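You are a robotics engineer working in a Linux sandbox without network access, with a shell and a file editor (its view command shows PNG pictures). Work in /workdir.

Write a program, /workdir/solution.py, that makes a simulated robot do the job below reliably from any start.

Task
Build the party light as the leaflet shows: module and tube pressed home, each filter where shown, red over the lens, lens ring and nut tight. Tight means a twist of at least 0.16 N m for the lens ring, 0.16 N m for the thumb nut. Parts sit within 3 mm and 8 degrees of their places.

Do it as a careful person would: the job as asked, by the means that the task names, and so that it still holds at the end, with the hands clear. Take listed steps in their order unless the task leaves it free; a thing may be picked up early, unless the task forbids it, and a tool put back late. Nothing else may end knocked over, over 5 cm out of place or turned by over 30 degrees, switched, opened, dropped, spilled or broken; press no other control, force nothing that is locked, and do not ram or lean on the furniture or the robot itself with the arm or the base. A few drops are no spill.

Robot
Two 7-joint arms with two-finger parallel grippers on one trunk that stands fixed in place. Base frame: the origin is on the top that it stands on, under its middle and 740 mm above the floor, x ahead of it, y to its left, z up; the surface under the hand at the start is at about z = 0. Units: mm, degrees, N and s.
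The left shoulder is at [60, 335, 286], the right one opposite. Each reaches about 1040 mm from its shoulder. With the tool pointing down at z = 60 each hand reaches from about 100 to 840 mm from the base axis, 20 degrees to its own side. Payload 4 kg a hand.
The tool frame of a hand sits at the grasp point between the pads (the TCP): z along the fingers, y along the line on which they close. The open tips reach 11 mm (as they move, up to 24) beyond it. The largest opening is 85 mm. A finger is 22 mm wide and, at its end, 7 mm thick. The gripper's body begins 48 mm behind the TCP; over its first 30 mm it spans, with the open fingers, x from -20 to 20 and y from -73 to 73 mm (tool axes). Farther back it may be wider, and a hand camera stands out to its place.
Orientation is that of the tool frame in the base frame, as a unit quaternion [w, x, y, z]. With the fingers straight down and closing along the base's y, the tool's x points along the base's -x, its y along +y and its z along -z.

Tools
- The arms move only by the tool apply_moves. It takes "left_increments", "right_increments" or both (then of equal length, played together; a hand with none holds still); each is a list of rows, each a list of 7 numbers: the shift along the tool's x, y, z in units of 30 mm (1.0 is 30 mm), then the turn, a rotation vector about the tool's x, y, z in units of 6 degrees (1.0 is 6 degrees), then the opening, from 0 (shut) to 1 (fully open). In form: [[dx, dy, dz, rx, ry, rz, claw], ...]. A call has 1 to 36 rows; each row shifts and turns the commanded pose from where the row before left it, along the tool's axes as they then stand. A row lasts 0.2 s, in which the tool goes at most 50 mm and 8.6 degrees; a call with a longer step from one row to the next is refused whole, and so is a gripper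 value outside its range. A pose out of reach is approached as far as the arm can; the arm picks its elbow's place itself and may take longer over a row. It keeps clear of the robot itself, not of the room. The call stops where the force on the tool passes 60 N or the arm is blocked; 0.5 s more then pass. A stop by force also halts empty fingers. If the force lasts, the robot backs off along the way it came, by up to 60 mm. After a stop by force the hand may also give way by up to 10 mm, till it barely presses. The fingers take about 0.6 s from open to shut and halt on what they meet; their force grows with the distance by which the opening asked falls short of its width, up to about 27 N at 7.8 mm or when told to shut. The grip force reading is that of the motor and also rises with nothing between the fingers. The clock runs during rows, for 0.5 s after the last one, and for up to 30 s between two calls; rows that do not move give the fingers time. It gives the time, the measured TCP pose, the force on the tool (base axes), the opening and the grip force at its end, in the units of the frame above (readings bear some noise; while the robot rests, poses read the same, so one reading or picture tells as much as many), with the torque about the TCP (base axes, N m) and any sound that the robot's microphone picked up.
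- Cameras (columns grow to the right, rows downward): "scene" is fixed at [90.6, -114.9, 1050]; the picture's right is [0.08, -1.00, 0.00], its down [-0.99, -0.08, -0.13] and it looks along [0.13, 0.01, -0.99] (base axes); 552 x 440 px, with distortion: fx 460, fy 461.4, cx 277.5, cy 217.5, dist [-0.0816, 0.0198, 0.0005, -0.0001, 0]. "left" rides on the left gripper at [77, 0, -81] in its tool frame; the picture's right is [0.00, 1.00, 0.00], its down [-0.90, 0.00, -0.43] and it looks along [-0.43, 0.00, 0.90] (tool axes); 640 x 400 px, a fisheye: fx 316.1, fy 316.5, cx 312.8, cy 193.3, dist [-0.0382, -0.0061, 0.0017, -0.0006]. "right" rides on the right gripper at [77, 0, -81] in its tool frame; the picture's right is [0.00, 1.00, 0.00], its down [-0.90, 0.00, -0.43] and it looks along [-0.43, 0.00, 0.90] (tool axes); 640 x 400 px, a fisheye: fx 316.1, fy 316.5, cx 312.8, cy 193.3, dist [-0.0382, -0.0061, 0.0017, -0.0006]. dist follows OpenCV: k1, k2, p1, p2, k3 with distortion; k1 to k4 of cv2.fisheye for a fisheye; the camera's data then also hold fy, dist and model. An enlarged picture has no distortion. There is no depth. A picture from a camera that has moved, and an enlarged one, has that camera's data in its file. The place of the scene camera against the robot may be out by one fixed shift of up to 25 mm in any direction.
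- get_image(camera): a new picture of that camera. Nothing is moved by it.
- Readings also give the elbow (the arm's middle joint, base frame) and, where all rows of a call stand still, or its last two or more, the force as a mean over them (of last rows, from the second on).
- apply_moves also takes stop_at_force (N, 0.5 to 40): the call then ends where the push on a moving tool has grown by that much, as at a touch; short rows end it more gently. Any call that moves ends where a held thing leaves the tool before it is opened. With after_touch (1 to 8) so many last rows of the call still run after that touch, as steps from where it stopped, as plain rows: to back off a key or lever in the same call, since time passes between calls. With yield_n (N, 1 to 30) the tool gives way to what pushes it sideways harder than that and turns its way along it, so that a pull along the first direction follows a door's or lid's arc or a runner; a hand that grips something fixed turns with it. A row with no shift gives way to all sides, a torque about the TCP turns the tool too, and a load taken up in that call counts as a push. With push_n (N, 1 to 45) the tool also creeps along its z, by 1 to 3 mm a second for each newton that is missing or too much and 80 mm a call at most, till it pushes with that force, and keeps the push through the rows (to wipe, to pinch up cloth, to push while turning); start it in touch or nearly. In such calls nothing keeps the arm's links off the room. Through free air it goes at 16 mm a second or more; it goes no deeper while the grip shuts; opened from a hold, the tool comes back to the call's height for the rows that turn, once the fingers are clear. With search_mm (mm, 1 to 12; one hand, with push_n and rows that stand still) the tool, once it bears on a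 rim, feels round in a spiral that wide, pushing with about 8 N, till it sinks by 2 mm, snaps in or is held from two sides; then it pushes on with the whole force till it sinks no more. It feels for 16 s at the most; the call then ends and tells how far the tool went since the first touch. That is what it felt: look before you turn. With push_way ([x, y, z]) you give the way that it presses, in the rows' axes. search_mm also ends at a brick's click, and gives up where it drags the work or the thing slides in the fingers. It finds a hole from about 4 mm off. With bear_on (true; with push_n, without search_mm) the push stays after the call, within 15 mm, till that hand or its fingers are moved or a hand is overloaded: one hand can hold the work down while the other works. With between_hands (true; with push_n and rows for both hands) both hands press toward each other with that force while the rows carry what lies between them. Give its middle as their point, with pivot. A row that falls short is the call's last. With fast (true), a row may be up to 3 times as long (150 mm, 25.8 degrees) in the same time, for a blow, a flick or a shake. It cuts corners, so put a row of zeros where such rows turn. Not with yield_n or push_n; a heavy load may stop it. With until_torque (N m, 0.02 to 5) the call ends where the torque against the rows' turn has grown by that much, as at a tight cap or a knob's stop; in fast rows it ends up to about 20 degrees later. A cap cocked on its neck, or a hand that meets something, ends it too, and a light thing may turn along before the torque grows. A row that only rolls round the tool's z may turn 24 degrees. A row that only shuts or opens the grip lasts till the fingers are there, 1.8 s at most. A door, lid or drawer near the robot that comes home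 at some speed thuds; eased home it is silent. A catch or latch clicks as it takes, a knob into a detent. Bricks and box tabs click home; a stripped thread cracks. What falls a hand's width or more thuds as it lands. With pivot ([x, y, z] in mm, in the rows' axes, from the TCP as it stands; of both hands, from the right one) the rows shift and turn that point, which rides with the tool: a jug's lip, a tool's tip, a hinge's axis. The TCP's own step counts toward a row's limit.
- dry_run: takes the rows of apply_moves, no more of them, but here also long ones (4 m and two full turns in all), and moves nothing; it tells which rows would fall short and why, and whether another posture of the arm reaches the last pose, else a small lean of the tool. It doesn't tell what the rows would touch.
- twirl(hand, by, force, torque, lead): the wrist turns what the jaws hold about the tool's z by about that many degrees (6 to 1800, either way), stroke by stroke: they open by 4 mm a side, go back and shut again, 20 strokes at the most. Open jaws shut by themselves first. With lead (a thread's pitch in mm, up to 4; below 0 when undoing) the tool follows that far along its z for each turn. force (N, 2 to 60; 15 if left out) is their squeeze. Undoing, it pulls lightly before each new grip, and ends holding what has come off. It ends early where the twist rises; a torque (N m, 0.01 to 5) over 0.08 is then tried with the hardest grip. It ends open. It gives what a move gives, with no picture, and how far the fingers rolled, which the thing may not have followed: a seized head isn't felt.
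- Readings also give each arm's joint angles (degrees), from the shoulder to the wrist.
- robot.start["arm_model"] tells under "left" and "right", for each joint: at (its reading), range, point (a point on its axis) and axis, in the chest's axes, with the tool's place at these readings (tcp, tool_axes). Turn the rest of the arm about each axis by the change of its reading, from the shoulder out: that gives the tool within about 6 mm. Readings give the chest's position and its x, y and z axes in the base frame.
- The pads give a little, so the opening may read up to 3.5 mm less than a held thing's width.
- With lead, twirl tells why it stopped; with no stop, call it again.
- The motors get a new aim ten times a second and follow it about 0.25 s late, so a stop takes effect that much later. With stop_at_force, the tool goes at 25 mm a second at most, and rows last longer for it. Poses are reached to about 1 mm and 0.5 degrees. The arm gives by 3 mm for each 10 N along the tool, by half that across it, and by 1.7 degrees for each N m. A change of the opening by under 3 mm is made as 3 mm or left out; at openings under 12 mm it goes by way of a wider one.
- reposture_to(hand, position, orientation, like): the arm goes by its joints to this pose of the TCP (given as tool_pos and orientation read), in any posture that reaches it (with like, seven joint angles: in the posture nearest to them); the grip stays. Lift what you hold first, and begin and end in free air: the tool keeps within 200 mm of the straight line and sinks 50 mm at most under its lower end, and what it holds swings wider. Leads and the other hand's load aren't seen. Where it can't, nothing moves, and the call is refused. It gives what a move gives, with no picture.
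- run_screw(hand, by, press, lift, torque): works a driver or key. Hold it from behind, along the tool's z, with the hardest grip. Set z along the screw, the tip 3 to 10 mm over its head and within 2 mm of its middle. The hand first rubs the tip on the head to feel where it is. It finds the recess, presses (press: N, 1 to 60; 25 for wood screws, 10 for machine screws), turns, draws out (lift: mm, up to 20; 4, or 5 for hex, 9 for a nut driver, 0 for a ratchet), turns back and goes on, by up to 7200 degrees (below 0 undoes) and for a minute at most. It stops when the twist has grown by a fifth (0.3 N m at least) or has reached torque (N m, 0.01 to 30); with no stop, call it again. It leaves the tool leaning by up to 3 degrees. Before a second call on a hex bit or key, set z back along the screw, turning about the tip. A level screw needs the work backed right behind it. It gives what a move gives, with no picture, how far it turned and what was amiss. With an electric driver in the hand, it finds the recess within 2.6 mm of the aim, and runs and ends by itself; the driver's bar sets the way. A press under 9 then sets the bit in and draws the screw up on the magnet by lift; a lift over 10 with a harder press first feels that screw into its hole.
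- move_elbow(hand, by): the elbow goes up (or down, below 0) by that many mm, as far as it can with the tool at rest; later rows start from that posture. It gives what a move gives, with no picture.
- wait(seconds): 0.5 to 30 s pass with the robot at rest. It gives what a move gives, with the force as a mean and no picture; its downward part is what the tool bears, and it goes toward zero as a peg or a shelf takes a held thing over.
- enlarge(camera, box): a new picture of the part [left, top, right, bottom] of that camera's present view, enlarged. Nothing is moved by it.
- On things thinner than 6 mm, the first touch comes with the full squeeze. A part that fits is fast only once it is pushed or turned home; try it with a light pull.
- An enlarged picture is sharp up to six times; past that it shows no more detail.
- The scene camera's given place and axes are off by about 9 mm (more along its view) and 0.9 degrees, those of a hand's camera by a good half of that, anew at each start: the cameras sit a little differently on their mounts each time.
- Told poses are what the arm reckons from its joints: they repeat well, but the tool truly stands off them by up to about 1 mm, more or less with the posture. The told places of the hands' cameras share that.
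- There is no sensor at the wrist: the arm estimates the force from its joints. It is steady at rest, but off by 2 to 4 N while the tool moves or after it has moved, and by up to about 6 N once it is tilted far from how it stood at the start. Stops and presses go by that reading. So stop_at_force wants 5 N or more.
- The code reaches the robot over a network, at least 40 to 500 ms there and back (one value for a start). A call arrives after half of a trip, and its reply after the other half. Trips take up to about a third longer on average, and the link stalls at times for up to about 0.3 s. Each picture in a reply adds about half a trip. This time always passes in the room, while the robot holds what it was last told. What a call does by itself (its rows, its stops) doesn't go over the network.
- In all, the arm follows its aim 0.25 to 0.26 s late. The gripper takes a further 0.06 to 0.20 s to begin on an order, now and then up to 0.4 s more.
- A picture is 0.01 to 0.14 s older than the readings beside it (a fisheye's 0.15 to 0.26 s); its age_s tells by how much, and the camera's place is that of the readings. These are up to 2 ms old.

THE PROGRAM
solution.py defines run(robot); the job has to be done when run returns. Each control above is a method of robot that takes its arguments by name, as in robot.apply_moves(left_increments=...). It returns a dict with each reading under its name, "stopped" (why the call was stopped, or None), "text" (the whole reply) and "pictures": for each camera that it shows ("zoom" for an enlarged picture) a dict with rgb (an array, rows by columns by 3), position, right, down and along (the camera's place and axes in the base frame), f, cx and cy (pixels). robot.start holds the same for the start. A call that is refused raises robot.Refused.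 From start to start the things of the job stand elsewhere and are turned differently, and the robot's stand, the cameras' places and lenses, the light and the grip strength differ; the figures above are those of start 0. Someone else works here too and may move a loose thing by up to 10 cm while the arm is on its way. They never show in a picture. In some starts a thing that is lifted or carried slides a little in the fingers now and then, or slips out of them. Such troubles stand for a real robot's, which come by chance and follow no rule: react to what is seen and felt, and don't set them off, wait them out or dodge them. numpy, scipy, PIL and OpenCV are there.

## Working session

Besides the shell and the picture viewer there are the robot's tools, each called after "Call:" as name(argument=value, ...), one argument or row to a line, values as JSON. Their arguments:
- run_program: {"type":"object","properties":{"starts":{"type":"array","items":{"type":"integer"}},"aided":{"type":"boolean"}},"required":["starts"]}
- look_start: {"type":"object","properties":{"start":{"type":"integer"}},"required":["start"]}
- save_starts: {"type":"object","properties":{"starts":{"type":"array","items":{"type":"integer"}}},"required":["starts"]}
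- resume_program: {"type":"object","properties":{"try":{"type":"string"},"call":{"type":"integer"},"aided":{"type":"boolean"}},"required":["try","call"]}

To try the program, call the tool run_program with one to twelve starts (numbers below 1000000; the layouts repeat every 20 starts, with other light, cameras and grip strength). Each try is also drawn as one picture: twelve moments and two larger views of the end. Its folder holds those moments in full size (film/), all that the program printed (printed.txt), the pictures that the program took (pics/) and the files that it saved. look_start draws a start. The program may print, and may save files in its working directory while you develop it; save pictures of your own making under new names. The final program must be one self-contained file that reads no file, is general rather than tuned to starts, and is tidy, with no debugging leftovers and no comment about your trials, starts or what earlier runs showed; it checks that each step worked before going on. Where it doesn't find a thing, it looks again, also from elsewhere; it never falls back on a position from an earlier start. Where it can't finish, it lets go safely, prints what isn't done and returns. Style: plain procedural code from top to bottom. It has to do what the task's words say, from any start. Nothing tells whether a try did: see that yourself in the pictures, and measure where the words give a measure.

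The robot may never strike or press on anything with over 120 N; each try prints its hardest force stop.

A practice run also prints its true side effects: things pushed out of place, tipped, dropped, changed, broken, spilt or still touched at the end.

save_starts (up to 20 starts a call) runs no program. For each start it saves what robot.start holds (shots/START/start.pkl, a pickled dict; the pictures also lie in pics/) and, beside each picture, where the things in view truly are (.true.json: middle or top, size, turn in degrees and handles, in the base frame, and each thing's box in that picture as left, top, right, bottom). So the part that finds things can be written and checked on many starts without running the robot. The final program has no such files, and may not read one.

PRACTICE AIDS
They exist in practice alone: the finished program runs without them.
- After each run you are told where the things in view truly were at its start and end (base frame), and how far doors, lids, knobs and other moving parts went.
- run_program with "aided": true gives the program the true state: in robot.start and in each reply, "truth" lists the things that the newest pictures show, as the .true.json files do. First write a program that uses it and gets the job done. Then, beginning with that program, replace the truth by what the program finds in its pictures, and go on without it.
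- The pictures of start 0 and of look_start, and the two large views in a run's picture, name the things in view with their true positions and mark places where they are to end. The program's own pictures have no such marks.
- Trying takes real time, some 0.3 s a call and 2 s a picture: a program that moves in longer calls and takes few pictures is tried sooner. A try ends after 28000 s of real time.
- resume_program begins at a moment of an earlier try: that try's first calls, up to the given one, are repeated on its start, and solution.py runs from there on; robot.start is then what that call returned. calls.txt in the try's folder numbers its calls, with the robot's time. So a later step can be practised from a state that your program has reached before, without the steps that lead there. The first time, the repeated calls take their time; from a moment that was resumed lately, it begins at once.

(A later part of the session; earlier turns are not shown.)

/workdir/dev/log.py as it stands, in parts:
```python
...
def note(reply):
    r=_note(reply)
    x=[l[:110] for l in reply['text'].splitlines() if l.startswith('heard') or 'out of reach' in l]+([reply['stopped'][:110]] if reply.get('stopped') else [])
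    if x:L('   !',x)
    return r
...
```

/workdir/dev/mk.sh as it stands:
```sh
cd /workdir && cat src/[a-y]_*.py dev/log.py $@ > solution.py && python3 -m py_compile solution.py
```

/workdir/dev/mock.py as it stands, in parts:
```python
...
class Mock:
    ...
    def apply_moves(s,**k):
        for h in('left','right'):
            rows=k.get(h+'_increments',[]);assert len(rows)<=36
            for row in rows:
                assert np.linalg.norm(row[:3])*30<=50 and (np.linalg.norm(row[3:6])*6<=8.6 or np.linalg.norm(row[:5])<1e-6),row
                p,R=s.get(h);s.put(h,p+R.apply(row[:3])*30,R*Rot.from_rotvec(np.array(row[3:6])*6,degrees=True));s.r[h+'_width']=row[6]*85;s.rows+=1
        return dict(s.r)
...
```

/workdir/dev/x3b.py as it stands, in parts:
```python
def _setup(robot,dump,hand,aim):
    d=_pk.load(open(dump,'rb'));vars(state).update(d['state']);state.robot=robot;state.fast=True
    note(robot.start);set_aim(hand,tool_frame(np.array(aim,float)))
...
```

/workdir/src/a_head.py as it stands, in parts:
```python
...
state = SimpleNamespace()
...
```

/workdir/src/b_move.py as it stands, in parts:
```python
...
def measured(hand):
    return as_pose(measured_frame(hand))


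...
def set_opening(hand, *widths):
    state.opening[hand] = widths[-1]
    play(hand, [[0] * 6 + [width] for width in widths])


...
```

```bash
cd /workdir; cat src/c_see.py src/d_find.py src/e_scan.py src/f_plan.py
```

```text
# ---------------------------------------------------------------- pictures

CAMERA = frame((77, 0, -81), (0, -25.5, 0)) @ frame(turn=(0, 0, 90))


def project(view, points):
    x, y, z = np.moveaxis(local(view.camera, points), -1, 0)
    if view.dist is None:
        scale = 1 / np.maximum(z, 1e-3)
    else:
        off_axis = np.hypot(x, y) + 1e-9
        angle = np.minimum(np.arctan2(off_axis, z), 1.4)
        scale = angle * np.polyval([*view.dist[::-1], 1], angle ** 2) / off_axis
    return np.stack([x * scale, y * scale], -1) * view.focus + view.middle


def as_view(hand, picture):
    """A picture together with its lens and the camera's place."""
    tool = measured_frame(hand)
    return SimpleNamespace(
        hand=hand, tool=tool, camera=tool @ state.mount[hand], width=state.read[hand + "_width"],
        image=picture["rgb"].astype(np.float32), dist=picture.get("dist"),
        focus=np.array([picture["f"], picture.get("fy", picture["f"])]),
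        middle=np.array([picture["cx"], picture["cy"]]))


def wide_view(hand):
    return as_view(hand, note(state.robot.get_image(camera=hand))["pictures"][hand])


def close_view(hand, points):
    """An enlarged picture of the part of the view that holds these points."""
    pixels = project(as_view(hand, state.lens[hand]), points)
    low, high = (np.clip(corner, 30, (610, 370)) for corner in (pixels.min(0), pixels.max(0)))
    middle, half = (low + high) / 2, max(high - low) / 2 + 30
    box = np.clip([*middle - half, *middle + half], 0, (640, 400, 640, 400)).astype(int)
    return as_view(hand, note(state.robot.enlarge(camera=hand, box=box.tolist()))["pictures"]["zoom"])


def in_picture(view, pixels, margin=0):
    return ((pixels >= margin) & (pixels <= np.array(view.image.shape[1::-1]) - 1 - margin)).all(-1)


def sample(image, pixels):
    pixels = pixels.astype(np.float32)
    return cv2.remap(image, pixels[..., 0], pixels[..., 1], cv2.INTER_LINEAR)


def pixels_per_mm(view, point):
    return view.focus[0] / length(point - view.camera[:3, 3])


# ---------------------------------------------------------------- fitting edges

QUALITY = itemgetter(1)


def outline(shape, eye):
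    """Points on the edges and flanks of a shape as seen from the eye, and the way each edge runs."""
    points, ways, lines = [], [], []
    for x, y, *half, foot, top in shape[0] + shape[1]:
        middle = np.array([x, y, 0.0])
        if len(half) == 1:
            rim = circle(half[0], int(np.clip(4 * half[0], 12, 100)))
            points += [middle + rim + z * UP for z in {foot, top}]
            ways += [np.cross(UP, rim) / half[0]] * len({foot, top})
            spread = np.arccos(min(1, half[0] / length((eye - middle)[:2])))
            angles = np.radians(heading(eye - middle)) + np.array([spread, -spread])
            corners = middle + half[0] * np.c_[np.cos(angles), np.sin(angles), [0, 0]]
        else:
            corners = middle + np.array([(1, 1, 0), (-1, 1, 0), (-1, -1, 0), (1, -1, 0)]) * [*half, 0]
            lines += [(corners[i - 1] + z * UP, corners[i] + z * UP) for i in range(4) for z in (foot, top)]
        if top > foot + 1:
            lines += [(corner + foot * UP, corner + top * UP) for corner in corners]
    for a, b in lines:
        count = int(np.clip(length(b - a) / 1.5, 2, 30))
        points.append(np.linspace(a, b, count + 2)[1:-1])
        ways.append(np.tile((b - a) / length(b - a), (count, 1)))
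    return np.concatenate(points), np.concatenate(ways)


def contour(name):
    return outline(SHAPES[name], np.full(3, 1000))[0]


def visible_edges(view, shape, pose, blockers):
    eye = view.camera[:3, 3]
    points, ways = outline(shape, local(pose, eye))
    places = carried(pose, points)
    keep = (places[:, 2] > 0.8) & (gap_to(shape, pose, places) < 0.4) & in_picture(view, project(view, places), 6)
    points, ways, places = points[keep], ways[keep], places[keep]
    rays = (eye - places) / length(eye - places)[:, None]
    steps = np.minimum(np.linspace(0.7, 13, 70) ** 2, length(eye - places)[:, None] - 30)
    along = places[:, None] + rays[:, None] * steps[..., None]
    keep = np.all([gap_to(*body, along).min(1) > -0.1 for body in [(shape, pose), *blockers]], axis=0)
    return points[keep], ways[keep]


def edge_normals(view, pose, points, ways):
    pixels = project(view, carried(pose, points))
    run = project(view, carried(pose, points + 0.1 * ways)) - pixels
    return pixels, run[:, ::-1] * (1, -1) / (length(run)[:, None] + 1e-9)


def best_shift(view, pixels, normals, scale, reach):
    """The shift in the picture, within reach mm, that lays the edges on the most contrast."""
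    shrink = min(1, 1.6 / scale)
    image = cv2.GaussianBlur(cv2.resize(view.image, None, fx=shrink, fy=shrink, interpolation=cv2.INTER_AREA),
                             (0, 0), 0.8)
    slopes = np.stack(np.gradient(np.log(image + 20), axis=(1, 0)), -1)
    span = np.arange(-int(reach * scale * shrink), int(reach * scale * shrink) + 1)
    shifts = np.stack(np.meshgrid(span, span), -1).reshape(-1, 2)
    every = len(pixels) // 200 + 1
    spots = np.round((pixels[::every] + 0.5) * shrink - 0.5).astype(int) + shifts[:, None]
    spots = np.clip(spots, 0, np.array(image.shape[1::-1]) - 1)
    contrast = length(np.einsum("spcd,pd->spc", slopes[spots[..., 1], spots[..., 0]], normals[::every]))
    return shifts[np.argmax((contrast / (contrast + 0.06)).mean(1))] / shrink


def edge_offsets(image, pixels, normals, reach):
    """For each point, how far along its normal the picture's edge lies, and how strong that is."""
    steps = np.arange(-int(reach) - 3, int(reach) + 4)
    profile = sample(image, pixels[:, None] + normals[:, None] * steps[:, None])
    slope = length(profile[:, 2:] - profile[:, :-2])
    before, here, after = slope[:, :-2], slope[:, 1:-1], slope[:, 2:]
    strength = here / (profile[:, 2:-2].mean(-1) + 20) * (here > before) * (here >= after)
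    best = np.argmax(strength / (strength + 0.15) * np.exp(-(steps[2:-2] / (reach + 0.5)) ** 2), 1)
    before, here, after, strength = (a[np.arange(len(best)), best] for a in (before, here, after, strength))
    return steps[2:-2][best] + np.clip((after - before) / (4 * here - 2 * before - 2 * after + 1e-6), -1, 1), strength


def fit(view, shape, pose, freedom, reach, blockers=(), axes=None):
    """Moves a shape until its edges lie on those of the picture.

    freedom holds the likely size of the three shifts and three turns, along the given axes;
    zero keeps one fixed. Gives the pose and the share of the visible edges that were found.
    """
    axes = np.eye(3) if axes is None else axes
    freedom = np.array(freedom, float)
    scale = pixels_per_mm(view, pose[:3, 3])
    image = cv2.GaussianBlur(view.image, (0, 0), 1.0)

    def moved(change):
        result = frame(turn=axes @ (change * freedom)[3:]) @ pose
        result[:3, 3] = pose[:3, 3] + axes @ (change * freedom)[:3]
        return result

    change = np.zeros(6)
    for turn, slack in enumerate([None, 2.5, 2, 1.5, 1, 1, 0.6, 0.6, 0.4, 0.4, 0.4]):
        if turn in (0, 1, 5):
            points, ways = visible_edges(view, shape, moved(change), blockers)
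            if len(points) < 15:
                return pose, 0
        pixels, normals = edge_normals(view, moved(change), points, ways)
        if slack is None:
            offsets, weights = normals @ best_shift(view, pixels, normals, scale, reach), 1 / scale
        else:
            slack = max(slack * scale, 1.5)
            offsets, strength = edge_offsets(image, pixels, normals, slack)
            weights = strength / (strength + 0.1) / (1 + (2 * offsets / slack) ** 2) / slack
        slopes = np.stack([np.sum((project(view, carried(moved(change + 1e-3 * unit), points)) - pixels)
                                  * normals, 1) * 1e3 * weights for unit in np.eye(6)], 1)
        change += np.linalg.solve(slopes.T @ slopes + np.eye(6), slopes.T @ (offsets * weights) - change)
    return moved(change), np.mean((abs(offsets) < slack) & (strength > 0.05))


def calibrate(hand):
    """Finds how the camera sits on its hand from a picture of the open finger pads."""
    end, freedom = tips(85) + 0.4, (4, 4, 4, 0.5, 0.5, 0.5)
    pads = [(0, j * y, 11, half, end - 37.4, end) for j in (1, -1) for y, half in ((43.41, 0.75), (46.71, 2.55))], []
    view = close_view(hand, carried(measured_frame(hand), outline(pads, UP)[0]))
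    pose, quality = max((fit(view, pads, frame(depth * view.camera[:3, 2]) @ view.tool, freedom, 15)
                         for depth in range(-20, 21, 2)), key=QUALITY)
    for step in (3, 1.5, 1.5):
        shifts = [sign * step * way for sign in (1, -1) for way in (view.tool[:3, 2], view.camera[:3, 2])]
        pose, quality = max([(pose, quality)] + [fit(view, pads, frame(shift) @ pose, freedom, 0) for shift in shifts],
                            key=QUALITY)
    if quality > 0.7:
        state.mount[hand] = np.linalg.inv(pose) @ view.camera
    state.calibrated[hand] = quality > 0.7


# ---------------------------------------------------------------- colours and the table

CELL = 4
GRID = np.stack(np.meshgrid(np.arange(-300, 1000, CELL), np.arange(-1100, 1100, CELL), 0.0, indexing="ij"), -1)[:, :, 0]

# Hue, its tolerance, least and most saturation; grey is (0, 0) in the plane of log R/G and log B/G.
HUES = {"table": (-64, 28, 0.15, 0.44), "gold": (-75, 24, 0.46, 9), "red": (-8, 28, 0.3, 9),
        "green": (-137, 32, 0.22, 9), "blue": (115, 40, 0.22, 9), "grey": (0, 999, -1, 0.17)}


def tints(view):
    log = np.log(cv2.GaussianBlur(view.image, (0, 0), 2.5 if view.dist is None else 0.7) + 4)
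    return np.dstack([log[..., 0] - log[..., 1], log[..., 2] - log[..., 1], log.mean(-1)])


def colours(view):
    """Masks of the picture for each colour, with the wooden table as the reference."""
    tint = tints(view)
    if view.hand not in state.wood:
        state.wood[view.hand] = np.median(tint[(tint[..., 0] - tint[..., 1] > 0.3) & (tint[..., 2] > 3.9)], axis=0)
    tint += (0.12, -0.25, 0) - state.wood[view.hand]
    hue, saturation, light = heading(tint), length(tint[..., :2]), tint[..., 2]
    masks = {name: (abs(wrapped(hue - middle)) < width) & (saturation > least) & (saturation < most)
             for name, (middle, width, least, most) in HUES.items()}
    masks["table"] &= light > -1
    masks["thing"] = ~masks["table"]
    masks["dark"] = (saturation < 0.25) & (light < -0.2)
    masks["pale"] = masks["grey"] & (light > -0.45)
    return masks


def shows(view, mask, points):
    """Whether each point falls on the mask."""
    pixels = np.round(project(view, points)).astype(int)
    inside = in_picture(view, pixels)
    return inside & mask[pixels[..., 1] * inside, pixels[..., 0] * inside]


def on_map(values, points):
    cells = np.clip(np.round((points - GRID[0, 0])[..., :2] / CELL).astype(int), 0, np.array(values.shape) - 1)
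    return values[cells[..., 0], cells[..., 1]]


def blobs(mask, across):
    """The mask without what is narrower than so many cells."""
    brush = cv2.getStructuringElement(cv2.MORPH_ELLIPSE, (across, across))
    return cv2.morphologyEx(mask.astype(np.uint8), cv2.MORPH_OPEN, brush) > 0


def add_to_map(view):
    masks = colours(view)
    _, labels = cv2.connectedComponents(shows(view, blobs(masks["table"], 3), GRID).astype(np.uint8))
    bare = labels == np.argmax(np.bincount(labels.ravel(), minlength=2)[1:]) + 1
    slope = length(np.stack(np.gradient(cv2.GaussianBlur(tints(view)[..., 2], (0, 0), 0.8)), -1))
    plain = bare & shows(view, cv2.blur(slope, (3, 3)) < 0.035, GRID)
    state.space = np.maximum(state.space, CELL * distance_transform_edt(plain))
    state.bare |= bare
    state.paper |= shows(view, masks["pale"], GRID)


def map_clutter():
    """Whatever hides the table and is no part of the job, with a height that goes by its size and place."""
    for name, pose in known_things().items():
        state.bare |= gap_to(body(name), pose, GRID + 8 * UP) < 16
    depth, side, _ = np.moveaxis(local(state.leaflet, GRID), -1, 0)
    hidden = ~state.bare & ((depth < -15) | (abs(side) > 260))
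    state.clutter = [(CELL * distance_transform_edt(~mask), top) for mask, top in
                     [(blobs(hidden, 3), 20), (blobs(hidden, 17), 60), (blobs(hidden & (depth > -15), 17), 280)]]


def find_leaflet():
    """The pose of the easel's front edge: 420 mm of paper with bare table before it and at its sides."""
    evidence = np.where(state.bare, 1, -1 * state.paper).astype(np.float32)
    best = (1.7, None)
    for yaw in range(-90, 91):
        depth, side, _ = np.moveaxis(local(frame(GRID[64, 64], (0, 0, yaw)), GRID[:129, :129]), -1, 0)
        areas = [(1, (abs(depth + 10) < 10) & (abs(side) < 230)), (-1, (abs(depth - 30) < 30) & (abs(side) < 210)),
                 (0.5, (abs(depth - 15) < 15) & (abs(abs(side) - 225) < 15))]
        kernel = sum(weight * area / area.sum() for weight, area in areas).astype(np.float32)
        score = cv2.filter2D(evidence, -1, kernel, borderType=cv2.BORDER_CONSTANT)
        if score.max() > best[0]:
            best = score.max(), frame(GRID.reshape(-1, 3)[score.argmax()], (0, 0, yaw))
    return best[1]


# ---------------------------------------------------------------- finding the parts

def band(radius, height, x=0, y=0):
    return circle(radius, 12) + (x, y, height)


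def box_band(margin, height):
    ring = circle(1, 24)
    return ring / abs(ring).max(1)[:, None] * (79 + margin, 59 + margin, 0) + (38, 0, height)


# Points of each thing, and the colour that a picture shows there.
SIGNS = {
    "housing": [(band(48, 40, 38), "dark"), (box_band(-12, 40), "dark"), (box_band(22, 0), "table"),
                (band(12, 51), "pale")],
    "wheel": [(band(27, 6), "pale"), (band(67, 6), "pale"), (band(84, 3), "table"),
              (np.concatenate([band(9, 3, x, y) for x, y in SPOKES]), "table")],
    "tube": [(band(17, 41), "grey"), (band(18, 37), "grey"), (band(38, 22), "table")],
    "ring": [(band(18.5, 14), "dark"), (band(8, 14), "grey"), (band(33, 6), "table")],
    "module": [(band(9, 18), "pale"), (band(4, 4), "gold"), (band(6, 24), "pale"), (band(23, 16), "table")],
    "nut": [(band(7, 15), "gold"), (band(11, 13), "gold"), (band(24, 6), "table")],
    **{name: [(band(5, 12), colour), (band(12, 13), colour), (band(26, 6), "table")]
       for name, colour in dict(red="red", yellow="gold", blue="blue", green="green").items()},
}
LOOKOUTS = [(300, 280), (300, 30), (300, -30), (300, -280), (180, -520), (480, -450), (180, 520), (480, 400),
            (160, 120), (160, -120), (420, 120), (420, -120), (-20, -600), (-20, 600)]


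def lying(name):
    radius, foot, top = max(SHAPES[name][0], key=itemgetter(2))[2:]
    return [frame(radius * UP, yaw * UP) @ frame((-(foot + top) / 2, 0, 0), (0, 90, 0)) for yaw in range(0, 360, 15)]


def may_have_fallen(name):
    return name in state.last and name not in ("housing", "wheel")


def stances(name, fallen=False):
    """The ways in which a thing may rest on the table, as laid out or after a fall."""
    if name == "housing":
        return [frame(turn=yaw * UP) @ frame((-38, 0, 0)) for yaw in range(0, 360, 4)]
    if name == "wheel":
        return [frame(turn=yaw * UP) for yaw in range(0, 90, 4)]
    if fallen:
        return [frame(), frame(height(name) * UP, (180, 0, 0)), *lying(name)]
    return lying(name) if name == "module" else [frame()]


def signs_of(name):
    if may_have_fallen(name):
        return [SIGNS[name][0], SIGNS[name][-1]]
    if name != "housing" or not state.mounted:
        return SIGNS[name]
    if "wheel" not in state.mounted:
        return SIGNS[name][:-1]
    corners = np.array([(x, y, 40) for x, y in ((-34, 52), (-34, 36), (-22, 52), (-34, -52), (-34, -36), (-22, -52))])
    return [(band(27, 103, 50), "pale"), (band(68, 103, 50), "pale"), (corners, "dark"), (box_band(26, 0), "table")]


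def likeness(view, masks, signs, pose, places):
    """Shifts a pose to each of the places, and tells how well the colours agree there."""
    scores = np.ones(len(places))
    for points, colour in signs:
        share = shows(view, masks[colour], places[scores > 0, None] + carried(pose, points)).mean(1)
        scores[scores > 0] *= share * (share > 0.3)
    return scores


def candidates(view, name):
    """Places where the picture has the colours of a thing, best first, each with its likeliest poses."""
    masks, fallen = colours(view), may_have_fallen(name)
    ways = stances(name, fallen)
    places = GRID[length((GRID - view.camera[:3, 3])[..., :2]) < 400]
    places = places[likeness(view, masks, [(band(10, 8), "thing")], frame(), places) > 0]
    places = places[np.min([gap_to(*thing, places + 5 * UP) for thing in obstacles()], axis=0) > 0]
    scores = np.array([likeness(view, masks, signs_of(name), frame() if fallen else way, places) for way in ways])
    while scores.size and scores.max() > 0.15:
        distance = length(places - places[scores.max(0).argmax()])
        near = (scores + 0.01 / (1 + distance)) * (distance < 12)
        yield [frame(places[near[i].argmax()]) @ ways[i] for i in np.argsort(-near.max(1))[:26]]
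        scores[:, distance < 30] = 0


def fit_thing(view, name, pose, freedom, reach):
    """Fits a thing, leaving out what others hide of it. The filters in the wheel count as part of it."""
    solids, hollows = SHAPES[name]
    others = known_things(pose if name == "housing" else None)
    others.pop(name, None)
    for other in [other for other in FILTERS if name == "wheel" and other in state.mounted]:
        spot = PARTS[other].seat[:2]
        solids = solids + [(*spot, *solid[2:]) for solid in FILTER[0]]
        hollows = [hollow for hollow in hollows if hollow[:2] != spot] + [(*spot, *FILTER[1][0][2:])]
        del others[other]
    if state.held:
        others[state.held.name] = view.tool @ state.held.pose
    hiding = [(SHAPES[other], place) for other, place in others.items()] + [(fingers(view.width), view.tool)]
    return fit(view, (solids, hollows), pose, freedom, reach, hiding)


def fit_in_place(view, name, pose, reach=10):
    """Fits a thing that keeps its height and its way of resting."""
    turn = 8 if name in ("housing", "wheel") or abs(pose[2, 2]) < 0.7 else 0
    return fit_thing(view, name, pose, (6, 6, 0, 0, 0, turn), reach)


def best_fit(view, name, poses):
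    """The best of several fits. An upturned part is favoured, as it shows most edges of an upright one too."""
    return max((fit_in_place(view, name, pose) for pose in poses),
               key=lambda result: result[1] + 0.1 * (result[0][2, 2] < -0.7))


def scan(hand, names):
    """Looks about from where the hand is, and notes those of the named things that it finds."""
    view = wide_view(hand)
    add_to_map(view)
    for name in names:
        for poses, _ in zip(candidates(view, name), range(4)):
            close = close_view(hand, carried(poses[0], 1.2 * contour(name)))
            pose, quality = best_fit(close, name, poses)
            if quality > 0.65:
                state.things[name] = pose
                break
    map_clutter()


def viewpoint(spot, distance):
    """A hand and a pose from which its camera looks at a spot on the table, or None."""
    for hand in sorted(SIDE, key=lambda hand: (holds(hand), length(shoulder(hand) - spot))):
        yaw = heading(spot - shoulder(hand))
        poses = np.array([(0, 0, 0, yaw + turn, pitch) for pitch in (25, 0, 45)
                          for turn in (0, 40, -40, 80, -80, 130, -130)])
        poses[:, :3] = spot - tool_axes(poses) @ carried(CAMERA, distance * UP)
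        joints = posture(hand, poses)
        for pose in poses[(joint_room(joints) > 3) & (clearance(hand, joints, 85) > 30)]:
            return hand, pose
    return None


def survey(names, spots, least=0):
    """Looks from above one spot after another until all the named things are found."""
    for name in names:
        state.things.pop(name, None)
    for spot in spots:
        missing = [name for name in names if name not in state.things]
        if not missing and least <= 0:
            return
        place = viewpoint(np.array([*spot, 0.0]), 440)
        if place:
            try:
                travel(*place)
            except Trouble:
                continue
            hand, least = place[0], least - 1
            if not holds(hand):
                set_opening(hand, 85)
                if not state.calibrated[hand]:
                    calibrate(hand)
            scan(hand, missing)
    missing = [name for name in names if name not in state.things]
    if missing:
        raise Trouble("cannot find the " + ", ".join(missing))


def begin(robot):
    vars(state).update(
        robot=robot, lens=robot.start["pictures"], read={}, command={}, aim={}, fast=False, held=None,
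        things={}, coming=[], clutter=[], wood={}, leaflet=None,
        last={}, mounted=[], play=frame(), turned=0, done=[], setbacks=0, dice=np.random.default_rng(0),
        space=np.zeros(GRID.shape[:2]), bare=np.zeros(GRID.shape[:2], bool), paper=np.zeros(GRID.shape[:2], bool),
        mount=dict.fromkeys(SIDE, CAMERA), calibrated=dict.fromkeys(SIDE, False),
        opening=dict.fromkeys(SIDE, 85), parked=dict.fromkeys(SIDE, True))
    note(robot.start)
    for hand in SIDE:
        set_aim(hand, measured_frame(hand))
        add_to_map(as_view(hand, state.lens[hand]))


def get_ready():
    """Finds the leaflet's easel, from higher up and with the hands turned if need be, and parks both arms."""
    for level, turn in ((HIGH, 0), (HIGH + 70, 45), (HIGH + 70, -90)):
        for hand in SIDE:
            with suppress(Trouble):
                go(hand, state.aim[hand] + [0, 0, max(0, level - state.aim[hand][2]), turn * SIDE[hand], 0], rest=2)
            add_to_map(wide_view(hand))
        state.leaflet = find_leaflet()
        if state.leaflet is not None:
            break
    else:
        raise Trouble("cannot find the leaflet")
    state.parking = dict(state.aim)
    for hand in SIDE:
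        park(hand)


# ---------------------------------------------------------------- choosing grips

def grip_for(name, lean, pads=None):
    """The pose of a part in the tool frame, when the fingers lean so far from its axis."""
    c, s = np.cos(np.radians(lean)), np.sin(np.radians(lean))
    level = (pads or PARTS[name].pads) + 11 * abs(s) if c > -0.3 else height(name) - 3 - 11 * abs(s)
    tip = tool_frame([8 * s * abs(s), 0, level, 0, lean])
    return np.linalg.inv(tip @ frame(-tips(PARTS[name].width) * UP))


def tool_poses(grip, pose, step=10):
    """The tool poses, all round, at which a part held with this grip has this pose."""
    lean = np.degrees(np.arctan2(grip[0, 2], -grip[2, 2]))
    if abs(pose[2, 2]) > 0.7:
        spin = heading((tool_frame([0, 0, 0, 0, lean]) @ grip)[:3, 0])
        yaws = heading(pose[:3, 0]) - spin + np.arange(0, 360, step)
    else:
        yaws = heading(pose[:3, 2]) + np.array([0, 180])
    ahead = pose[0, 2] * np.cos(np.radians(yaws)) + pose[1, 2] * np.sin(np.radians(yaws))
    poses = np.c_[np.zeros((len(yaws), 3)), yaws, wrapped(lean - np.degrees(np.arctan2(ahead, pose[2, 2])))]
    poses[:, :3] = pose[:3, 3] - tool_axes(poses) @ grip[:3, 3]
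    return poses


def nearest_yaw(poses, yaw):
    return poses[np.argmin(abs(wrapped(poses[:, 3] - yaw)))]


def hover(poses):
    return np.maximum(raised(poses, 45), [-np.inf, -np.inf, LOW, -np.inf, -np.inf])


def costs(hand, poses, width):
    """How awkward each pose is for an arm; endless where it is out of reach or too close to something."""
    joints = posture(hand, poses)
    room = np.minimum(joint_room(joints), joint_room(posture(hand, hover(poses))))
    gap, usable = np.zeros(len(poses)), (room > 2) & (abs(poses[:, 4]) < 70)
    if usable.any():
        gap[usable] = clearance(hand, joints[usable], width)
    cost = abs(poses[:, 4]) - 2.5 * np.minimum(gap, 16) - np.minimum(room, 20)
    return np.where(gap > 3, cost + state.dice.normal(0, 6 * state.setbacks, len(poses)), np.inf)


def placing_costs(hand, name, poses, goal):
    """On the housing the camera is best kept above the fingers and on the side away from the shaft."""
    cost = costs(hand, poses, PARTS[name].width + SPARE)
    if goal[2, 3] > 30:
        cost += np.maximum(-poses[:, 4], 0)
        way = goal[:3, 3] - carried(state.things["housing"], np.array([50, 0, 0]))
        way = way if length(way[:2]) > 20 else -state.things["housing"][:3, 0]
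        cost += abs(wrapped(poses[:, 3] - heading(way))) * (0.3 if name == "wheel" else 0.08)
    return cost


def plan_move(name, pose, goal):
    """The cost, hand, grip and tool pose for taking a part so that it can be put at the goal."""
    best = (np.inf, None, None, None)
    tilts = 90 - 90 * np.round([pose[2, 2], goal[2, 2]])
    extras = range(-40, 41, 10) if tilts[0] == tilts[1] else range(-20, 21, 10)
    for hand in SIDE:
        for lean in {wrapped(sign * (tilts.mean() + extra)) for sign in (1, -1) for extra in extras}:
            grip = grip_for(name, lean)
            takes, puts = tool_poses(grip, pose), tool_poses(grip, goal)
            taking = costs(hand, takes, PARTS[name].width + SPARE)
            if taking.min() < np.inf:
                putting = placing_costs(hand, name, puts, goal)
                total = taking + (np.tile(putting.reshape(4, 9).min(0), 4) if name == "wheel" else putting.min())
                best = min(best, (total.min() + 10 * state.parked[hand], hand, grip, takes[total.argmin()]),
                           key=itemgetter(0))
    return best


def plan_placing(goal):
    """The cost and the tool pose for putting the held part at a goal."""
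    held = state.held
    poses = tool_poses(held.pose, goal, 90 if held.name == "wheel" else 10)
    cost = placing_costs(held.hand, held.name, poses, goal)
    return cost.min(), poses[cost.argmin()]


def free_spots(name):
    """Places on the table with room for a part, the nearest to the housing first."""
    spots, need = GRID[::10, ::10].reshape(-1, 3), PARTS[name].width / 2 + 45 + 60 * (name == "wheel")
    spots = spots[(room_at(spots + 5 * UP) > need) & (on_map(state.space, spots) > need)]
    spots = spots[length((spots - seat_of("wheel")[:3, 3])[:, :2]) > 150]
    return spots[np.argsort(length(spots - state.things["housing"][:3, 3]))]


def way_station(name):
    """Where to put a part down so that the next grip can take it to its place."""
    tilt = state.held.pose[2, 2] if state.held else -state.things[name][2, 2]
    options, stands = [], name != "module" and tilt < 0.3
    for spot in free_spots(name)[:60]:
        for stance in (stances(name) if name == "wheel" or stands else lying(name))[::2]:
            station = frame(spot) @ stance
            first = plan_placing(station)[0] if state.held else plan_move(name, state.things[name], station)[0]
            if first < np.inf:
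                options.append((first + 2 * min(plan_move(name, station, rest_of(name))[0], 500), station))
        if sum(cost < 500 for cost, _ in options) >= 8:
            break
    if not options:
        raise Trouble(f"cannot reach the {name}")
    return min(options, key=itemgetter(0))[1]


def gets_shut_in(name):
    """Whether a part on the table will be out of reach once the wheel is on."""
    state.coming = [("wheel", seat_of("wheel"))]
    cost = plan_move(name, state.things[name], rest_of(name))[0]
    state.coming = []
    return cost == np.inf


def screwing_range(name):
    """A hand, the pose at which its strokes begin, and how far it can turn clockwise from there."""
    poses, options = tool_poses(grip_for(name, 0), seat_of(name) @ frame(1 * UP))[::-1], []
    for hand in SIDE:
        usable = np.tile(costs(hand, poses, PARTS[name].width + 10) < np.inf, 2)
        for first in range(36):
            sweep = 10 * np.cumprod(usable[first:first + 29]).sum() - 10
            options.append((min(sweep, 110) + sweep / 20 - 15 * state.parked[hand], hand, poses[first], sweep))
    _, hand, pose, sweep = max(options, key=itemgetter(0))
    if sweep < 40:
        raise Trouble(f"no room to turn the {name}")
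    return hand, pose, sweep
```

```bash
cd /workdir; cat dev/log.py; cat dev/x3b.py dev/x3.py; cat dev/ed.py; ls runs | tail -20
```

```text
import pickle as _pk, time as _time, os as _os
np.set_printoptions(precision=1, suppress=True, linewidth=200)
_N=[0];_CALLS=[0]
_as_view=as_view
def as_view(hand,picture):
    v=_as_view(hand,picture);v.id=None
    if picture is not state.lens[hand]:
        _N[0]+=1;v.id=_N[0]
        ok,png=cv2.imencode('.png',picture['rgb'])
        _pk.dump(dict(png=png,view={k:x for k,x in vars(v).items() if k!='image'},things=dict(state.things),mounted=list(state.mounted),play=state.play,held=state.held and vars(state.held).copy(),leaflet=getattr(state,'leaflet',None),wood=dict(state.wood),truth=state.read.get('truth')),open(f'v{v.id:03d}.pkl','wb'))
    return v
_LONG=dict(housing='party light housing',wheel='filter wheel',tube='lens tube',ring='lens ring',nut='thumb nut',module='led module',red='red filter',green='green filter',blue='blue filter',yellow='yellow filter')
_LOG=open('log.txt','w')
def L(*a):print(f"{getattr(state,'read',{}).get('time',0):6.1f}",*a,file=_LOG,flush=True)
_FF=open('fits.pkl','wb');_TOP=['']
_fit=fit
def fit(view,shape,pose,freedom,reach,blockers=(),axes=None):
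    P,q=_fit(view,shape,pose,freedom,reach,blockers,axes)
    _FF.write(_pk.dumps(dict(id=view.id,shape=shape,pose=pose,freedom=freedom,reach=reach,blockers=blockers,axes=axes,out=P,q=q)));_FF.flush()
    n=[k for k in SHAPES if SHAPES[k][0][:2]==shape[0][:2]]
    if n and _TOP[-1]!='check' and (q>.4 or view.dist is None and _TOP[-1]!='scan'):L('  fit',view.id,n[0] if len(n)==1 else 'filter',P[:3,3],'moved',(P-pose)[:3,3],Rotation.from_matrix(P[:3,:3]@pose[:3,:3].T).as_rotvec(degrees=True),'q %.2f'%q)
    return P,q
_note=note
def note(reply):
    r=_note(reply)
    x=[l[:110] for l in reply['text'].splitlines() if l.startswith('heard') or 'out of reach' in l]+([reply['stopped'][:110]] if reply.get('stopped') else [])
    if x:L('   !',x)
    return r
def _trace(name):
    f=globals()[name]
    def g(*a,**k):
        L(name,*[x for x in a if isinstance(x,(str,int,float)) or (isinstance(x,np.ndarray) and x.ndim==1)])
        _TOP.append(name)
        try:return f(*a,**k)
        except Trouble as e:
            if not hasattr(e,'seen'):L(name,'TROUBLE',e);e.seen=1
            raise
        finally:_TOP.pop()
    g.__name__=name
    globals()[name]=g
for _n in 'travel scan survey park pick mount put_down seat tighten shift release check find measure_base back_off press_on_top press_under_ring align'.split():
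    if _n in globals():_trace(_n)

def _tr(n):
    t=[t for t in (state.read.get('truth') or []) if t['name']==_LONG[n]]
    return t and (t[0]['centre'],t[0]['yaw'],t[0]['tilt'],t[0]['foot_top_z'])
_look=look
def look(hand,name,pose):
    v=_look(hand,name,pose)
    if state.read.get('truth'):L('  truth',name,_tr(name))
    return v
class _Robot:
    def __init__(s,r):s._r=r;s.start=r.start;s.Refused=r.Refused
    def __getattr__(s,n):
        f=getattr(s._r,n)
        def g(**k):
            try:x=f(**k)
            except s.Refused as e:L('   REFUSED',n,str(e)[:100]);raise
            _CALLS[0]+=1
            return x
        return g
_RESUME=None;_LIMIT=1900;_SETBACKS=7
def _load():
    d=_pk.load(open(_RESUME,'rb'));r=state.robot
    vars(state).update(d['state']);state.robot=r;_CALLS[0]=d['calls'];_N[0]=d['n'];return d['step']
_persist=persist;_SKIP=[None]
def persist(action,name):
    if _SKIP[0]:
        if _SKIP[0]!=(action.__name__,name):return
        _load();_SKIP[0]=None
    d={k:x for k,x in vars(state).items() if k!='robot'}
    _pk.dump(dict(state=d,calls=_CALLS[0],n=_N[0],step=(action.__name__,name)),open(f's_{action.__name__}_{name}.pkl','wb'))
    L('STEP',action.__name__,name,'call',_CALLS[0])
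    return _persist(action,name)
_back_off=back_off
def back_off():
    if state.setbacks>=_SETBACKS or state.read['time']>_LIMIT:print('ABORT',state.done);raise SystemExit
    _back_off()
_begin=begin;_survey=survey
def begin(robot):
    if not _RESUME:return _begin(_Robot(robot))
    state.robot=_Robot(robot);_SKIP[0]=_load()
_get_ready=get_ready
def get_ready():
    if not _SKIP[0]:_get_ready()
def survey(*a,**k):
    if not _SKIP[0]:_survey(*a,**k)
_run=run
def run(robot):
    try:_run(robot)
    except SystemExit:pass

def _setup(robot,dump,hand,aim):
    d=_pk.load(open(dump,'rb'));vars(state).update(d['state']);state.robot=robot;state.fast=True
    note(robot.start);set_aim(hand,tool_frame(np.array(aim,float)))
def _row(hand,tag,pic=True,names=('ring','tube','housing')):
    r=state.read;s=f"{tag:10s} M {r[hand+'_moment']} F {r[hand+'_wrist_force']} p {r[hand+'_tool_pos']} dyaw {wrapped(measured(hand)[3]-state.aim[hand][3]):.1f} w {r[hand+'_width']} fast {int(state.fast)}"
    if pic:
        T=note(state.robot.get_image(camera=hand)).get('truth') or []
        for n in names:
            t=[t for t in T if t['name']==_LONG[n]]
            s+=f" | {n} {t[0]['yaw']:.0f} z{t[0]['centre'][2]:.0f} t{t[0]['tilt']}" if t else ''
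    print(s)
def _tw(h,total,per,ut=None,down=0):
    y0=measured(h)[3];n=int(total/per)
    rows=[[0,0,down/n/30,0,0,per/6,state.opening[h]/85]]*n
    r=note(state.robot.apply_moves(right_increments=rows,**(dict(until_torque=ut) if ut else {})))
    went=wrapped(y0-measured(h)[3])
    if r['stopped'] and not hasattr(state,'said'):print(r['text'][:600]);state.said=1
    a=state.aim[h].copy();a[3]=measured(h)[3] if r['stopped'] else a[3]-total;set_aim(h,tool_frame(a))
    return went,bool(r['stopped'])
def run(robot):
    h='right';_setup(robot,'/workdir/runs/038_start4/s_tighten_ring.pkl',h,[272.3,27.3,101,87.3,0]);state.opening[h]=52
    for ut in (.15,.12):
        w,s=_tw(h,120,5,ut);print('air',ut,w,s);roll(h,w,(0,0,0))
    for ut,light in ((.15,1),(.15,1),(.25,1),(.25,1),(.3,0),(.3,0)):
        set_opening(h,44.8,41.3) if light else shut_gently(h,'ring')
        w,s=_tw(h,120,5,ut);f=state.fast;print('   ',state.read['right_tool_pos'],state.read['right_wrist_force'])
        set_opening(h,52);_row(h,f'{ut} {light}: {w:.0f} {s} f{int(f)}',names=('ring','tube'))
        roll(h,w,(0,0,0))
        if not state.fast:break
def sub(f,a,b):
    f='/workdir/src/'+f if '/' not in f else f
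    s=open(f).read();assert s.count(a)==1,(f,a,s.count(a));open(f,'w').write(s.replace(a,b))
037_start1
037_start13
037_start14
037_start17
037_start3
037_start6
038_start0
038_start10
038_start11
038_start12
038_start16
038_start2
038_start4
038_start5
038_start7
038_start9
039_start4
040_start4
041_start4
042_start4
```

```bash
cd /workdir; for r in 041_start4 042_start4; do echo == $r; cat runs/$r/printed.txt | cut -c1-300; done; tail -30 runs/042_start4/calls.txt | cut -c1-260
```

```text
== 041_start4
air 0.4 [(24, False), (24, False)]
air 0.3 [(24, False), (24, False)]
air 0.2 [(24, False), (25, False)]
0.4 4: 1 True D-0.19 f1 M [0.22, 0.22, -0.11] F [1.9, -1.5, 0.4] p [272.0, 27.0, 100.9] dyaw 0.5 w 52.4 fast 1 | ring 71 z82 t0 | tube 34 z61 t0
0.3 4: 4 True D-0.16 f1 M [0.02, 0.2, -0.09] F [1.5, -0.6, -1.1] p [272.0, 27.2, 100.9] dyaw 0.6 w 52.4 fast 1 | ring 69 z82 t0 | tube 32 z61 t0
0.2 4: 1 True D0.00 f1 M [0.1, 0.26, -0.2] F [1.6, -0.7, -0.7] p [271.7, 26.8, 100.3] dyaw 0.0 w 51.9 fast 1 | ring 67 z82 t0 | tube 31 z61 t0
0.3 2: 1 True D-0.12 f1 M [0.02, 0.14, -0.12] F [0.7, -0.6, 0.3] p [271.7, 26.8, 100.3] dyaw 0.5 w 51.9 fast 1 | ring 66 z82 t0 | tube 31 z61 t0
0.2 2: 1 True D-0.14 f1 M [0.15, 0.2, -0.08] F [1.5, -1.1, -0.4] p [271.7, 26.7, 100.2] dyaw 0.4 w 51.9 fast 1 | ring 65 z82 t0 | tube 30 z61 t0
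0.4 8: 3 True D-0.12 f1 M [-0.03, 0.06, -0.06] F [1.2, -0.3, 0.1] p [271.8, 27.0, 100.2] dyaw 0.6 w 51.9 fast 1 | ring 64 z82 t0 | tube 29 z61 t0
0.3 8: 3 True D-0.15 f1 M [0.27, 0.38, -0.13] F [2.4, -1.8, -0.7] p [271.7, 26.9, 100.1] dyaw 0.2 w 51.9 fast 1 | ring 65 z82 t0 | tube 27 z61 t0
None 12: 24 False D0.22 f1 M [0.13, 0.31, -0.15] F [2.0, -1.4, -0.1] p [271.7, 26.9, 100.0] dyaw 0.5 w 52.4 fast 1 | ring 59 z82 t0 | tube 24 z61 t0
None 24: 24 False D0.19 f1 M [0.17, 0.2, -0.17] F [1.5, -0.7, 1.0] p [271.9, 27.0, 100.1] dyaw 0.1 w 52.4 fast 1 | ring 56 z82 t0 | tube 21 z61 t0
== 042_start4
air 0.15 120.47159025125194 False
air 0.12 120.14156703102316 False
time: 353.0
left_tool_pos: [60.0, 630.0, 350.0]
left_orientation: [-0.001, 0.708, 0.706, 0.001]
left_wrist_force: [2.7, -0.5, -1.0]
left_moment: [0.18, 0.33, -0.02]
left_width: 85.3
left_gripper_force: 0.0
left_joint angles: [-76.8, -1.9, 13.0, 100.5, 0.4, 81.3, -0.1]
left_elbow: [52.0, 319.0, 706.2]
right_tool_pos: [273.0, 27.4, 100.7]
right_orientation: [-0.002, 0.98, 0.199, 0.0]
right_wrist_force: [2.8, 0.2, -0.8]
right_moment: [0.12, 0.16, -0.13]
right_width: 44.0
right_gripper_force: 10.1
right_joint angles: [27.1, 40.2, -48.3, 108.2, 39.2, 49.5, -72.5]
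right_elbow: [301.9, -213.9, 610.0]
    [273.0, 27.4, 100.7] [2.8, 0.2, -0.8]
0.15 1: 65 True f1 M [0.06, 0.22, -0.03] F [1.6, -0.5, -0.6] p [272.5, 27.0, 100.4] dyaw -0.1 w 52.4 fast 1 | ring 135 z82 t0 | tube 91 z61 t0
    [271.3, 27.3, 100.6] [0.1, -1.7, -0.3]
0.15 1: 2 True f1 M [0.15, 0.25, -0.13] F [2.0, -1.2, -0.1] p [271.3, 27.3, 100.7] dyaw 0.1 w 52.8 fast 1 | ring 135 z82 t0 | tube 91 z61 t0
    [271.7, 26.8, 100.6] [2.2, -1.0, -0.3]
0.25 1: 27 True f1 M [0.22, 0.34, -0.07] F [2.6, -1.2, -0.3] p [271.7, 26.8, 100.6] dyaw 0.1 w 52.4 fast 1 | ring 129 z82 t0 | tube 85 z61 t0
    [272.4, 27.1, 100.3] [0.7, -1.5, -0.7]
0.25 1: 69 True f1 M [0.12, 0.17, -0.01] F [0.8, -1.3, -0.8] p [272.4, 27.1, 100.3] dyaw 0.1 w 52.4 fast 1 | ring 113 z82 t0 | tube 69 z61 t0
    [271.5, 26.8, 100.4] [1.5, -0.4, -0.7]
0.3 0: 10 True f1 M [0.16, 0.35, -0.07] F [2.7, -0.9, -0.9] p [271.6, 26.8, 100.4] dyaw 0.1 w 51.9 fast 1 | ring 103 z82 t0 | tube 67 z61 t0
    [271.4, 26.9, 100.4] [1.0, -0.8, -0.1]
0.3 0: 2 True f1 M [0.22, 0.16, -0.14] F [1.4, -1.5, -0.4] p [271.4, 26.9, 100.3] dyaw 0.6 w 52.4 fast 1 | ring 104 z82 t0 | tube 67 z61 t0
182 349.1 s apply_moves
183 353.0 s apply_moves
184 354.4 s apply_moves
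185 354.5 s get_image
186 356.2 s apply_moves
187 357.3 s apply_moves
188 358.2 s apply_moves
189 359.2 s apply_moves
190 359.2 s get_image
191 360.2 s apply_moves
192 361.4 s apply_moves
193 363.8 s apply_moves
194 364.8 s apply_moves
195 364.9 s get_image
196 366.1 s apply_moves
197 367.2 s apply_moves
198 372.8 s apply_moves
199 374.3 s apply_moves
200 374.3 s get_image
201 376.2 s apply_moves
202 378.1 s apply_moves
203 379.4 s apply_moves
204 380.3 s apply_moves
205 380.4 s get_image
206 381.4 s apply_moves
207 383.1 s apply_moves
208 384.1 s apply_moves
209 385.0 s apply_moves
210 385.1 s get_image
211 386.1 s apply_moves
```

```bash
cd /workdir; for s in 5 0 9; do echo == $s; cat runs/038_start$s/printed.txt | cut -c1-200|head -30; done; grep -n -i -B12 -A25 "left the tool" runs/038_start5/log.txt | cut -c1-220 | head -120
```

```text
== 5
Setback: the ring is not where it was
Setback: the left arm stopped: stopped in row 7 (left hand): the held thing left the tool; the commanded pose is now the measured one
Setback: the tube was missed
Setback: the tube was missed
Setback: the tube was missed
Setback: the tube was missed
Setback: the tube was missed
Setback: the tube was missed
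ABORT ['module', 'tube']
== 0
Setback: the tube has come loose
Setback: the tube has come loose
Setback: the right arm stopped: stopped in row 13 (right hand): the held thing left the tool; the commanded pose is now the measured one
Setback: the housing is not where it was
Setback: the housing is not where it was
Setback: the housing is not where it was
Setback: the housing is not where it was
Setback: the housing is not where it was
Setback: the housing is not where it was
ABORT ['module', 'tube', 'ring', 'wheel', 'red', 'yellow', 'blue', 'green']
== 9
Setback: the module was missed
Setback: the tube has come loose
Setback: the tube has come loose
Setback: the housing is not where it was
done ['module', 'tube', 'ring', 'wheel', 'red', 'yellow', 'blue', 'green', 'nut']
149- 296.8    stroke 240 -0.24 D -0.03 [ 0.   0.1 -2. ]
150- 300.4    light [362.5, 53.9, 101.1] [362.6  54.  101.   69.2   0. ] [0.0, -1.7, 0.3] 44.4 10.9
151- 303.9    stroke 360 -0.16 D -0.01 [ 0.   0.1 -2. ]
152- 307.7    light [362.7, 54.0, 101.5] [362.4  53.9 101.   69.2   0. ] [-1.2, -1.1, -0.3] 44.0 9.7
153- 311.5    stroke 480 -0.23 D 0.05 [ 0.   0.1 -2. ]
154- 315.1    light [362.5, 53.7, 101.3] [362.6  53.8 101.   69.2   0. ] [0.2, -1.5, -0.3] 43.6 7.5
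155- 318.5    stroke 600 -0.21 D 0.05 [ 0.   0.1 -2. ]
156- 322.1    light [362.7, 53.8, 100.6] [362.5  53.8 101.   69.2   0. ] [-0.7, -0.3, -0.6] 44.4 10.7
157- 325.6    stroke 720 -0.10 D 0.11 [ 0. -0. -2.]
158- 329.5    light [362.6, 53.4, 101.4] [362.7  53.7 101.   69.2   0. ] [-0.5, -2.4, -0.3] 44.4 10.1
159- 333.9    stroke 840 -0.16 D 0.03 [ 0. -0. -2.]
160- 337.7    light [362.4, 53.5, 101.1] [362.8  53.7 101.   69.2   0. ] [0.7, -1.4, 0.7] 44.0 7.9
161: 339.8    ! ['stopped in row 7 (left hand): the held thing left the tool; the commanded pose is now the measured one']
162: 339.8 tighten TROUBLE the left arm stopped: stopped in row 7 (left hand): the held thing left the tool; the commanded pose is now the measured one
163- 339.8 back_off
164- 342.1    ! ['heard: pop']
165- 346.7 tighten ring
166- 346.7 press_under_ring
167- 348.2 travel right [373.2  46.1 190.  139.2  60. ]
168- 348.2 park left
169- 348.2 travel left [ 60. 630. 350.  90.   0.]
170- 365.2 measure_base right housing
171- 365.2   truth housing ([324.0, 49.0, 66.0], -171.0, 0, [0.0, 132.0])
172- 365.2   fit 36 housing [363.3  54.9   0. ] moved [0.3 0.  0. ] [0.  0.  0.1] q 0.83
173- 372.5 press_under_ring TROUBLE the tube was missed
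174- 372.5 back_off
175- 376.2 tighten ring
176- 376.2 press_under_ring
177- 377.4 travel right [373.6  46.1 190.  139.4  60. ]
178- 380.0 measure_base right housing
179- 380.0   truth housing ([324.0, 49.0, 66.0], -171.0, 0, [0.0, 132.0])
180- 380.0   fit 37 housing [363.9  55.    0. ] moved [0.6 0.1 0. ] [0. 0. 0.] q 0.83
181- 387.1 press_under_ring TROUBLE the tube was missed
182- 387.1 back_off
183- 390.8 tighten ring
184- 390.8 press_under_ring
185- 392.0 travel right [372.4  44.6 190.  129.4  60. ]
186- 395.1 measure_base right housing
187- 395.1   truth housing ([324.0, 49.0, 66.0], -171.0, 0, [0.0, 132.0])
```

```bash
cd /workdir; grep -h -o "stopped in row.*" runs/038_start4/log.txt | sort | uniq -c | sort -rn | head -5; cat > dev/x4.py <<'EOF'
def run(robot):
    h='right';_setup(robot,'/workdir/runs/038_start4/s_tighten_ring.pkl',h,[272.3,27.3,101,87.3,0]);state.opening[h]=52
    set_opening(h,44.8,41.3)
    rows=[[0,0,2/24/30,0,0,5/6,state.opening[h]/85]]*24
    r=note(state.robot.apply_moves(right_increments=rows,until_torque=.14))
    print(r['stopped']);print(r['text'][-500:]);print(measured(h))
    set_opening(h,52);print(measured(h))
    r=note(state.robot.apply_moves(right_increments=[[0,0,0,0,0,0,52/85]]*3));print(measured(h))
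    set_opening(h,44.8,41.3)
    r=note(state.robot.apply_moves(right_increments=[[0,0,1/30,0,0,0,41.3/85]]*8,stop_at_force=5))
    print(r['stopped'])
EOF
sh dev/mk.sh dev/x3b.py dev/x4.py
```

```text
      1 stopped in row 9 (right hand): the force on the tool changed by as much as was asked; the commanded pose now l']
      1 stopped in row 8 (right hand): the force on the tool changed by as much as was asked; the commanded pose now l']
      1 stopped in row 12 (right hand): the force on the tool changed by as much as was asked; the commanded pose now ']
```

Call:
resume_program(
  try="038_start4",
  call=177,
  aided=true,
)

```text
start 4: the program ran to its end; ended at 340 s after 6 calls; force stops 0; side effects: light lens is still touched; picture: runs/043_start4/film.png
truly, at the start (base frame, mm): party light housing middle [238.0, 9.0, 66.0], turned -153.0 degrees; filter wheel middle [410.0, -170.0, 12.0], turned -89.0 degrees; red filter middle [393.0, -294.0, 9.0], turned 122.0 degrees; green filter middle [268.0, 336.0, 9.0], turned 112.0 degrees; blue filter middle [92.0, -184.0, 9.0], turned 167.0 degrees; yellow filter middle [209.0, -225.0, 9.0], turned -99.0 degrees; led module middle [271.0, 245.0, 12.0], turned -84.0 degrees; lens tube middle [332.0, 253.0, 21.0], turned 7.0 degrees; lens ring middle [426.0, 31.0, 8.0], turned -78.0 degrees; thumb nut middle [454.0, -45.0, 8.0], turned -26.0 degrees; leaflet middle [604.0, 63.0, 133.0], turned -88.0 degrees; pitch knob middle [405.0, -400.0, 9.0], turned -90.0 degrees; lamp holder block middle [245.0, 170.0, 8.0], turned -90.0 degrees; volume knob middle [435.0, -440.0, 9.0], turned -90.0 degrees; idler wheel middle [440.0, -500.0, 8.0], turned -90.0 degrees; platter middle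 [303.0, -485.0, 20.0], turned -90.0 degrees
truly, at the end (base frame, mm): party light housing middle [238.0, 9.0, 66.0], turned -153.0 degrees; filter wheel middle [410.0, -170.0, 12.0], turned -89.0 degrees; red filter middle [393.0, -294.0, 9.0], turned 122.0 degrees; green filter middle [268.0, 336.0, 9.0], turned 112.0 degrees; blue filter middle [92.0, -184.0, 9.0], turned 167.0 degrees; yellow filter middle [209.0, -225.0, 9.0], turned -99.0 degrees; led module middle [272.0, 26.0, 55.0], turned -34.0 degrees; lens tube middle [272.0, 26.0, 61.0], turned 95.0 degrees; lens ring middle [272.0, 26.0, 82.0], turned 162.0 degrees; thumb nut middle [454.0, -45.0, 8.0], turned -26.0 degrees; lamp holder block middle [245.0, 170.0, 8.0], turned -90.0 degrees; leaflet middle [604.0, 63.0, 133.0], turned -88.0 degrees
stopped in row 7 (right hand): the torque grew by the amount asked; the commanded pose is now the measured one
0.491, 0.0]
right_wrist_force: [1.8, -1.0, -0.3]
right_moment: [0.15, 0.31, -0.11]
right_width: 44.4
right_gripper_force: 11.6
right_joint angles: [62.9, 30.2, 5.3, 109.3, -3.9, 40.7, 3.4]
right_elbow: [161.0, -143.0, 649.0]
right joints allow a turn about the tool's z of: [230.0, -240.0]
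chest position: [-0.1, -0.1, 285.8]
chest axes: [[1.0, 0.0, 0.0], [0.0, 1.0, 0.0], [0.0, 0.0, 1.0]]
stopped in row 7 (right hand): the torque grew by the amount asked; the commanded pose is now the measured one
[272.6  27.4 100.5  58.8  -0.1]
[272.6  27.4 100.5  58.8  -0.1]
[272.6  27.4 100.5  58.8  -0.1]
stopped in row 4 (right hand): the force on the tool changed by as much as was asked; the commanded pose now lies on the row's line, as far along as the tool got
```

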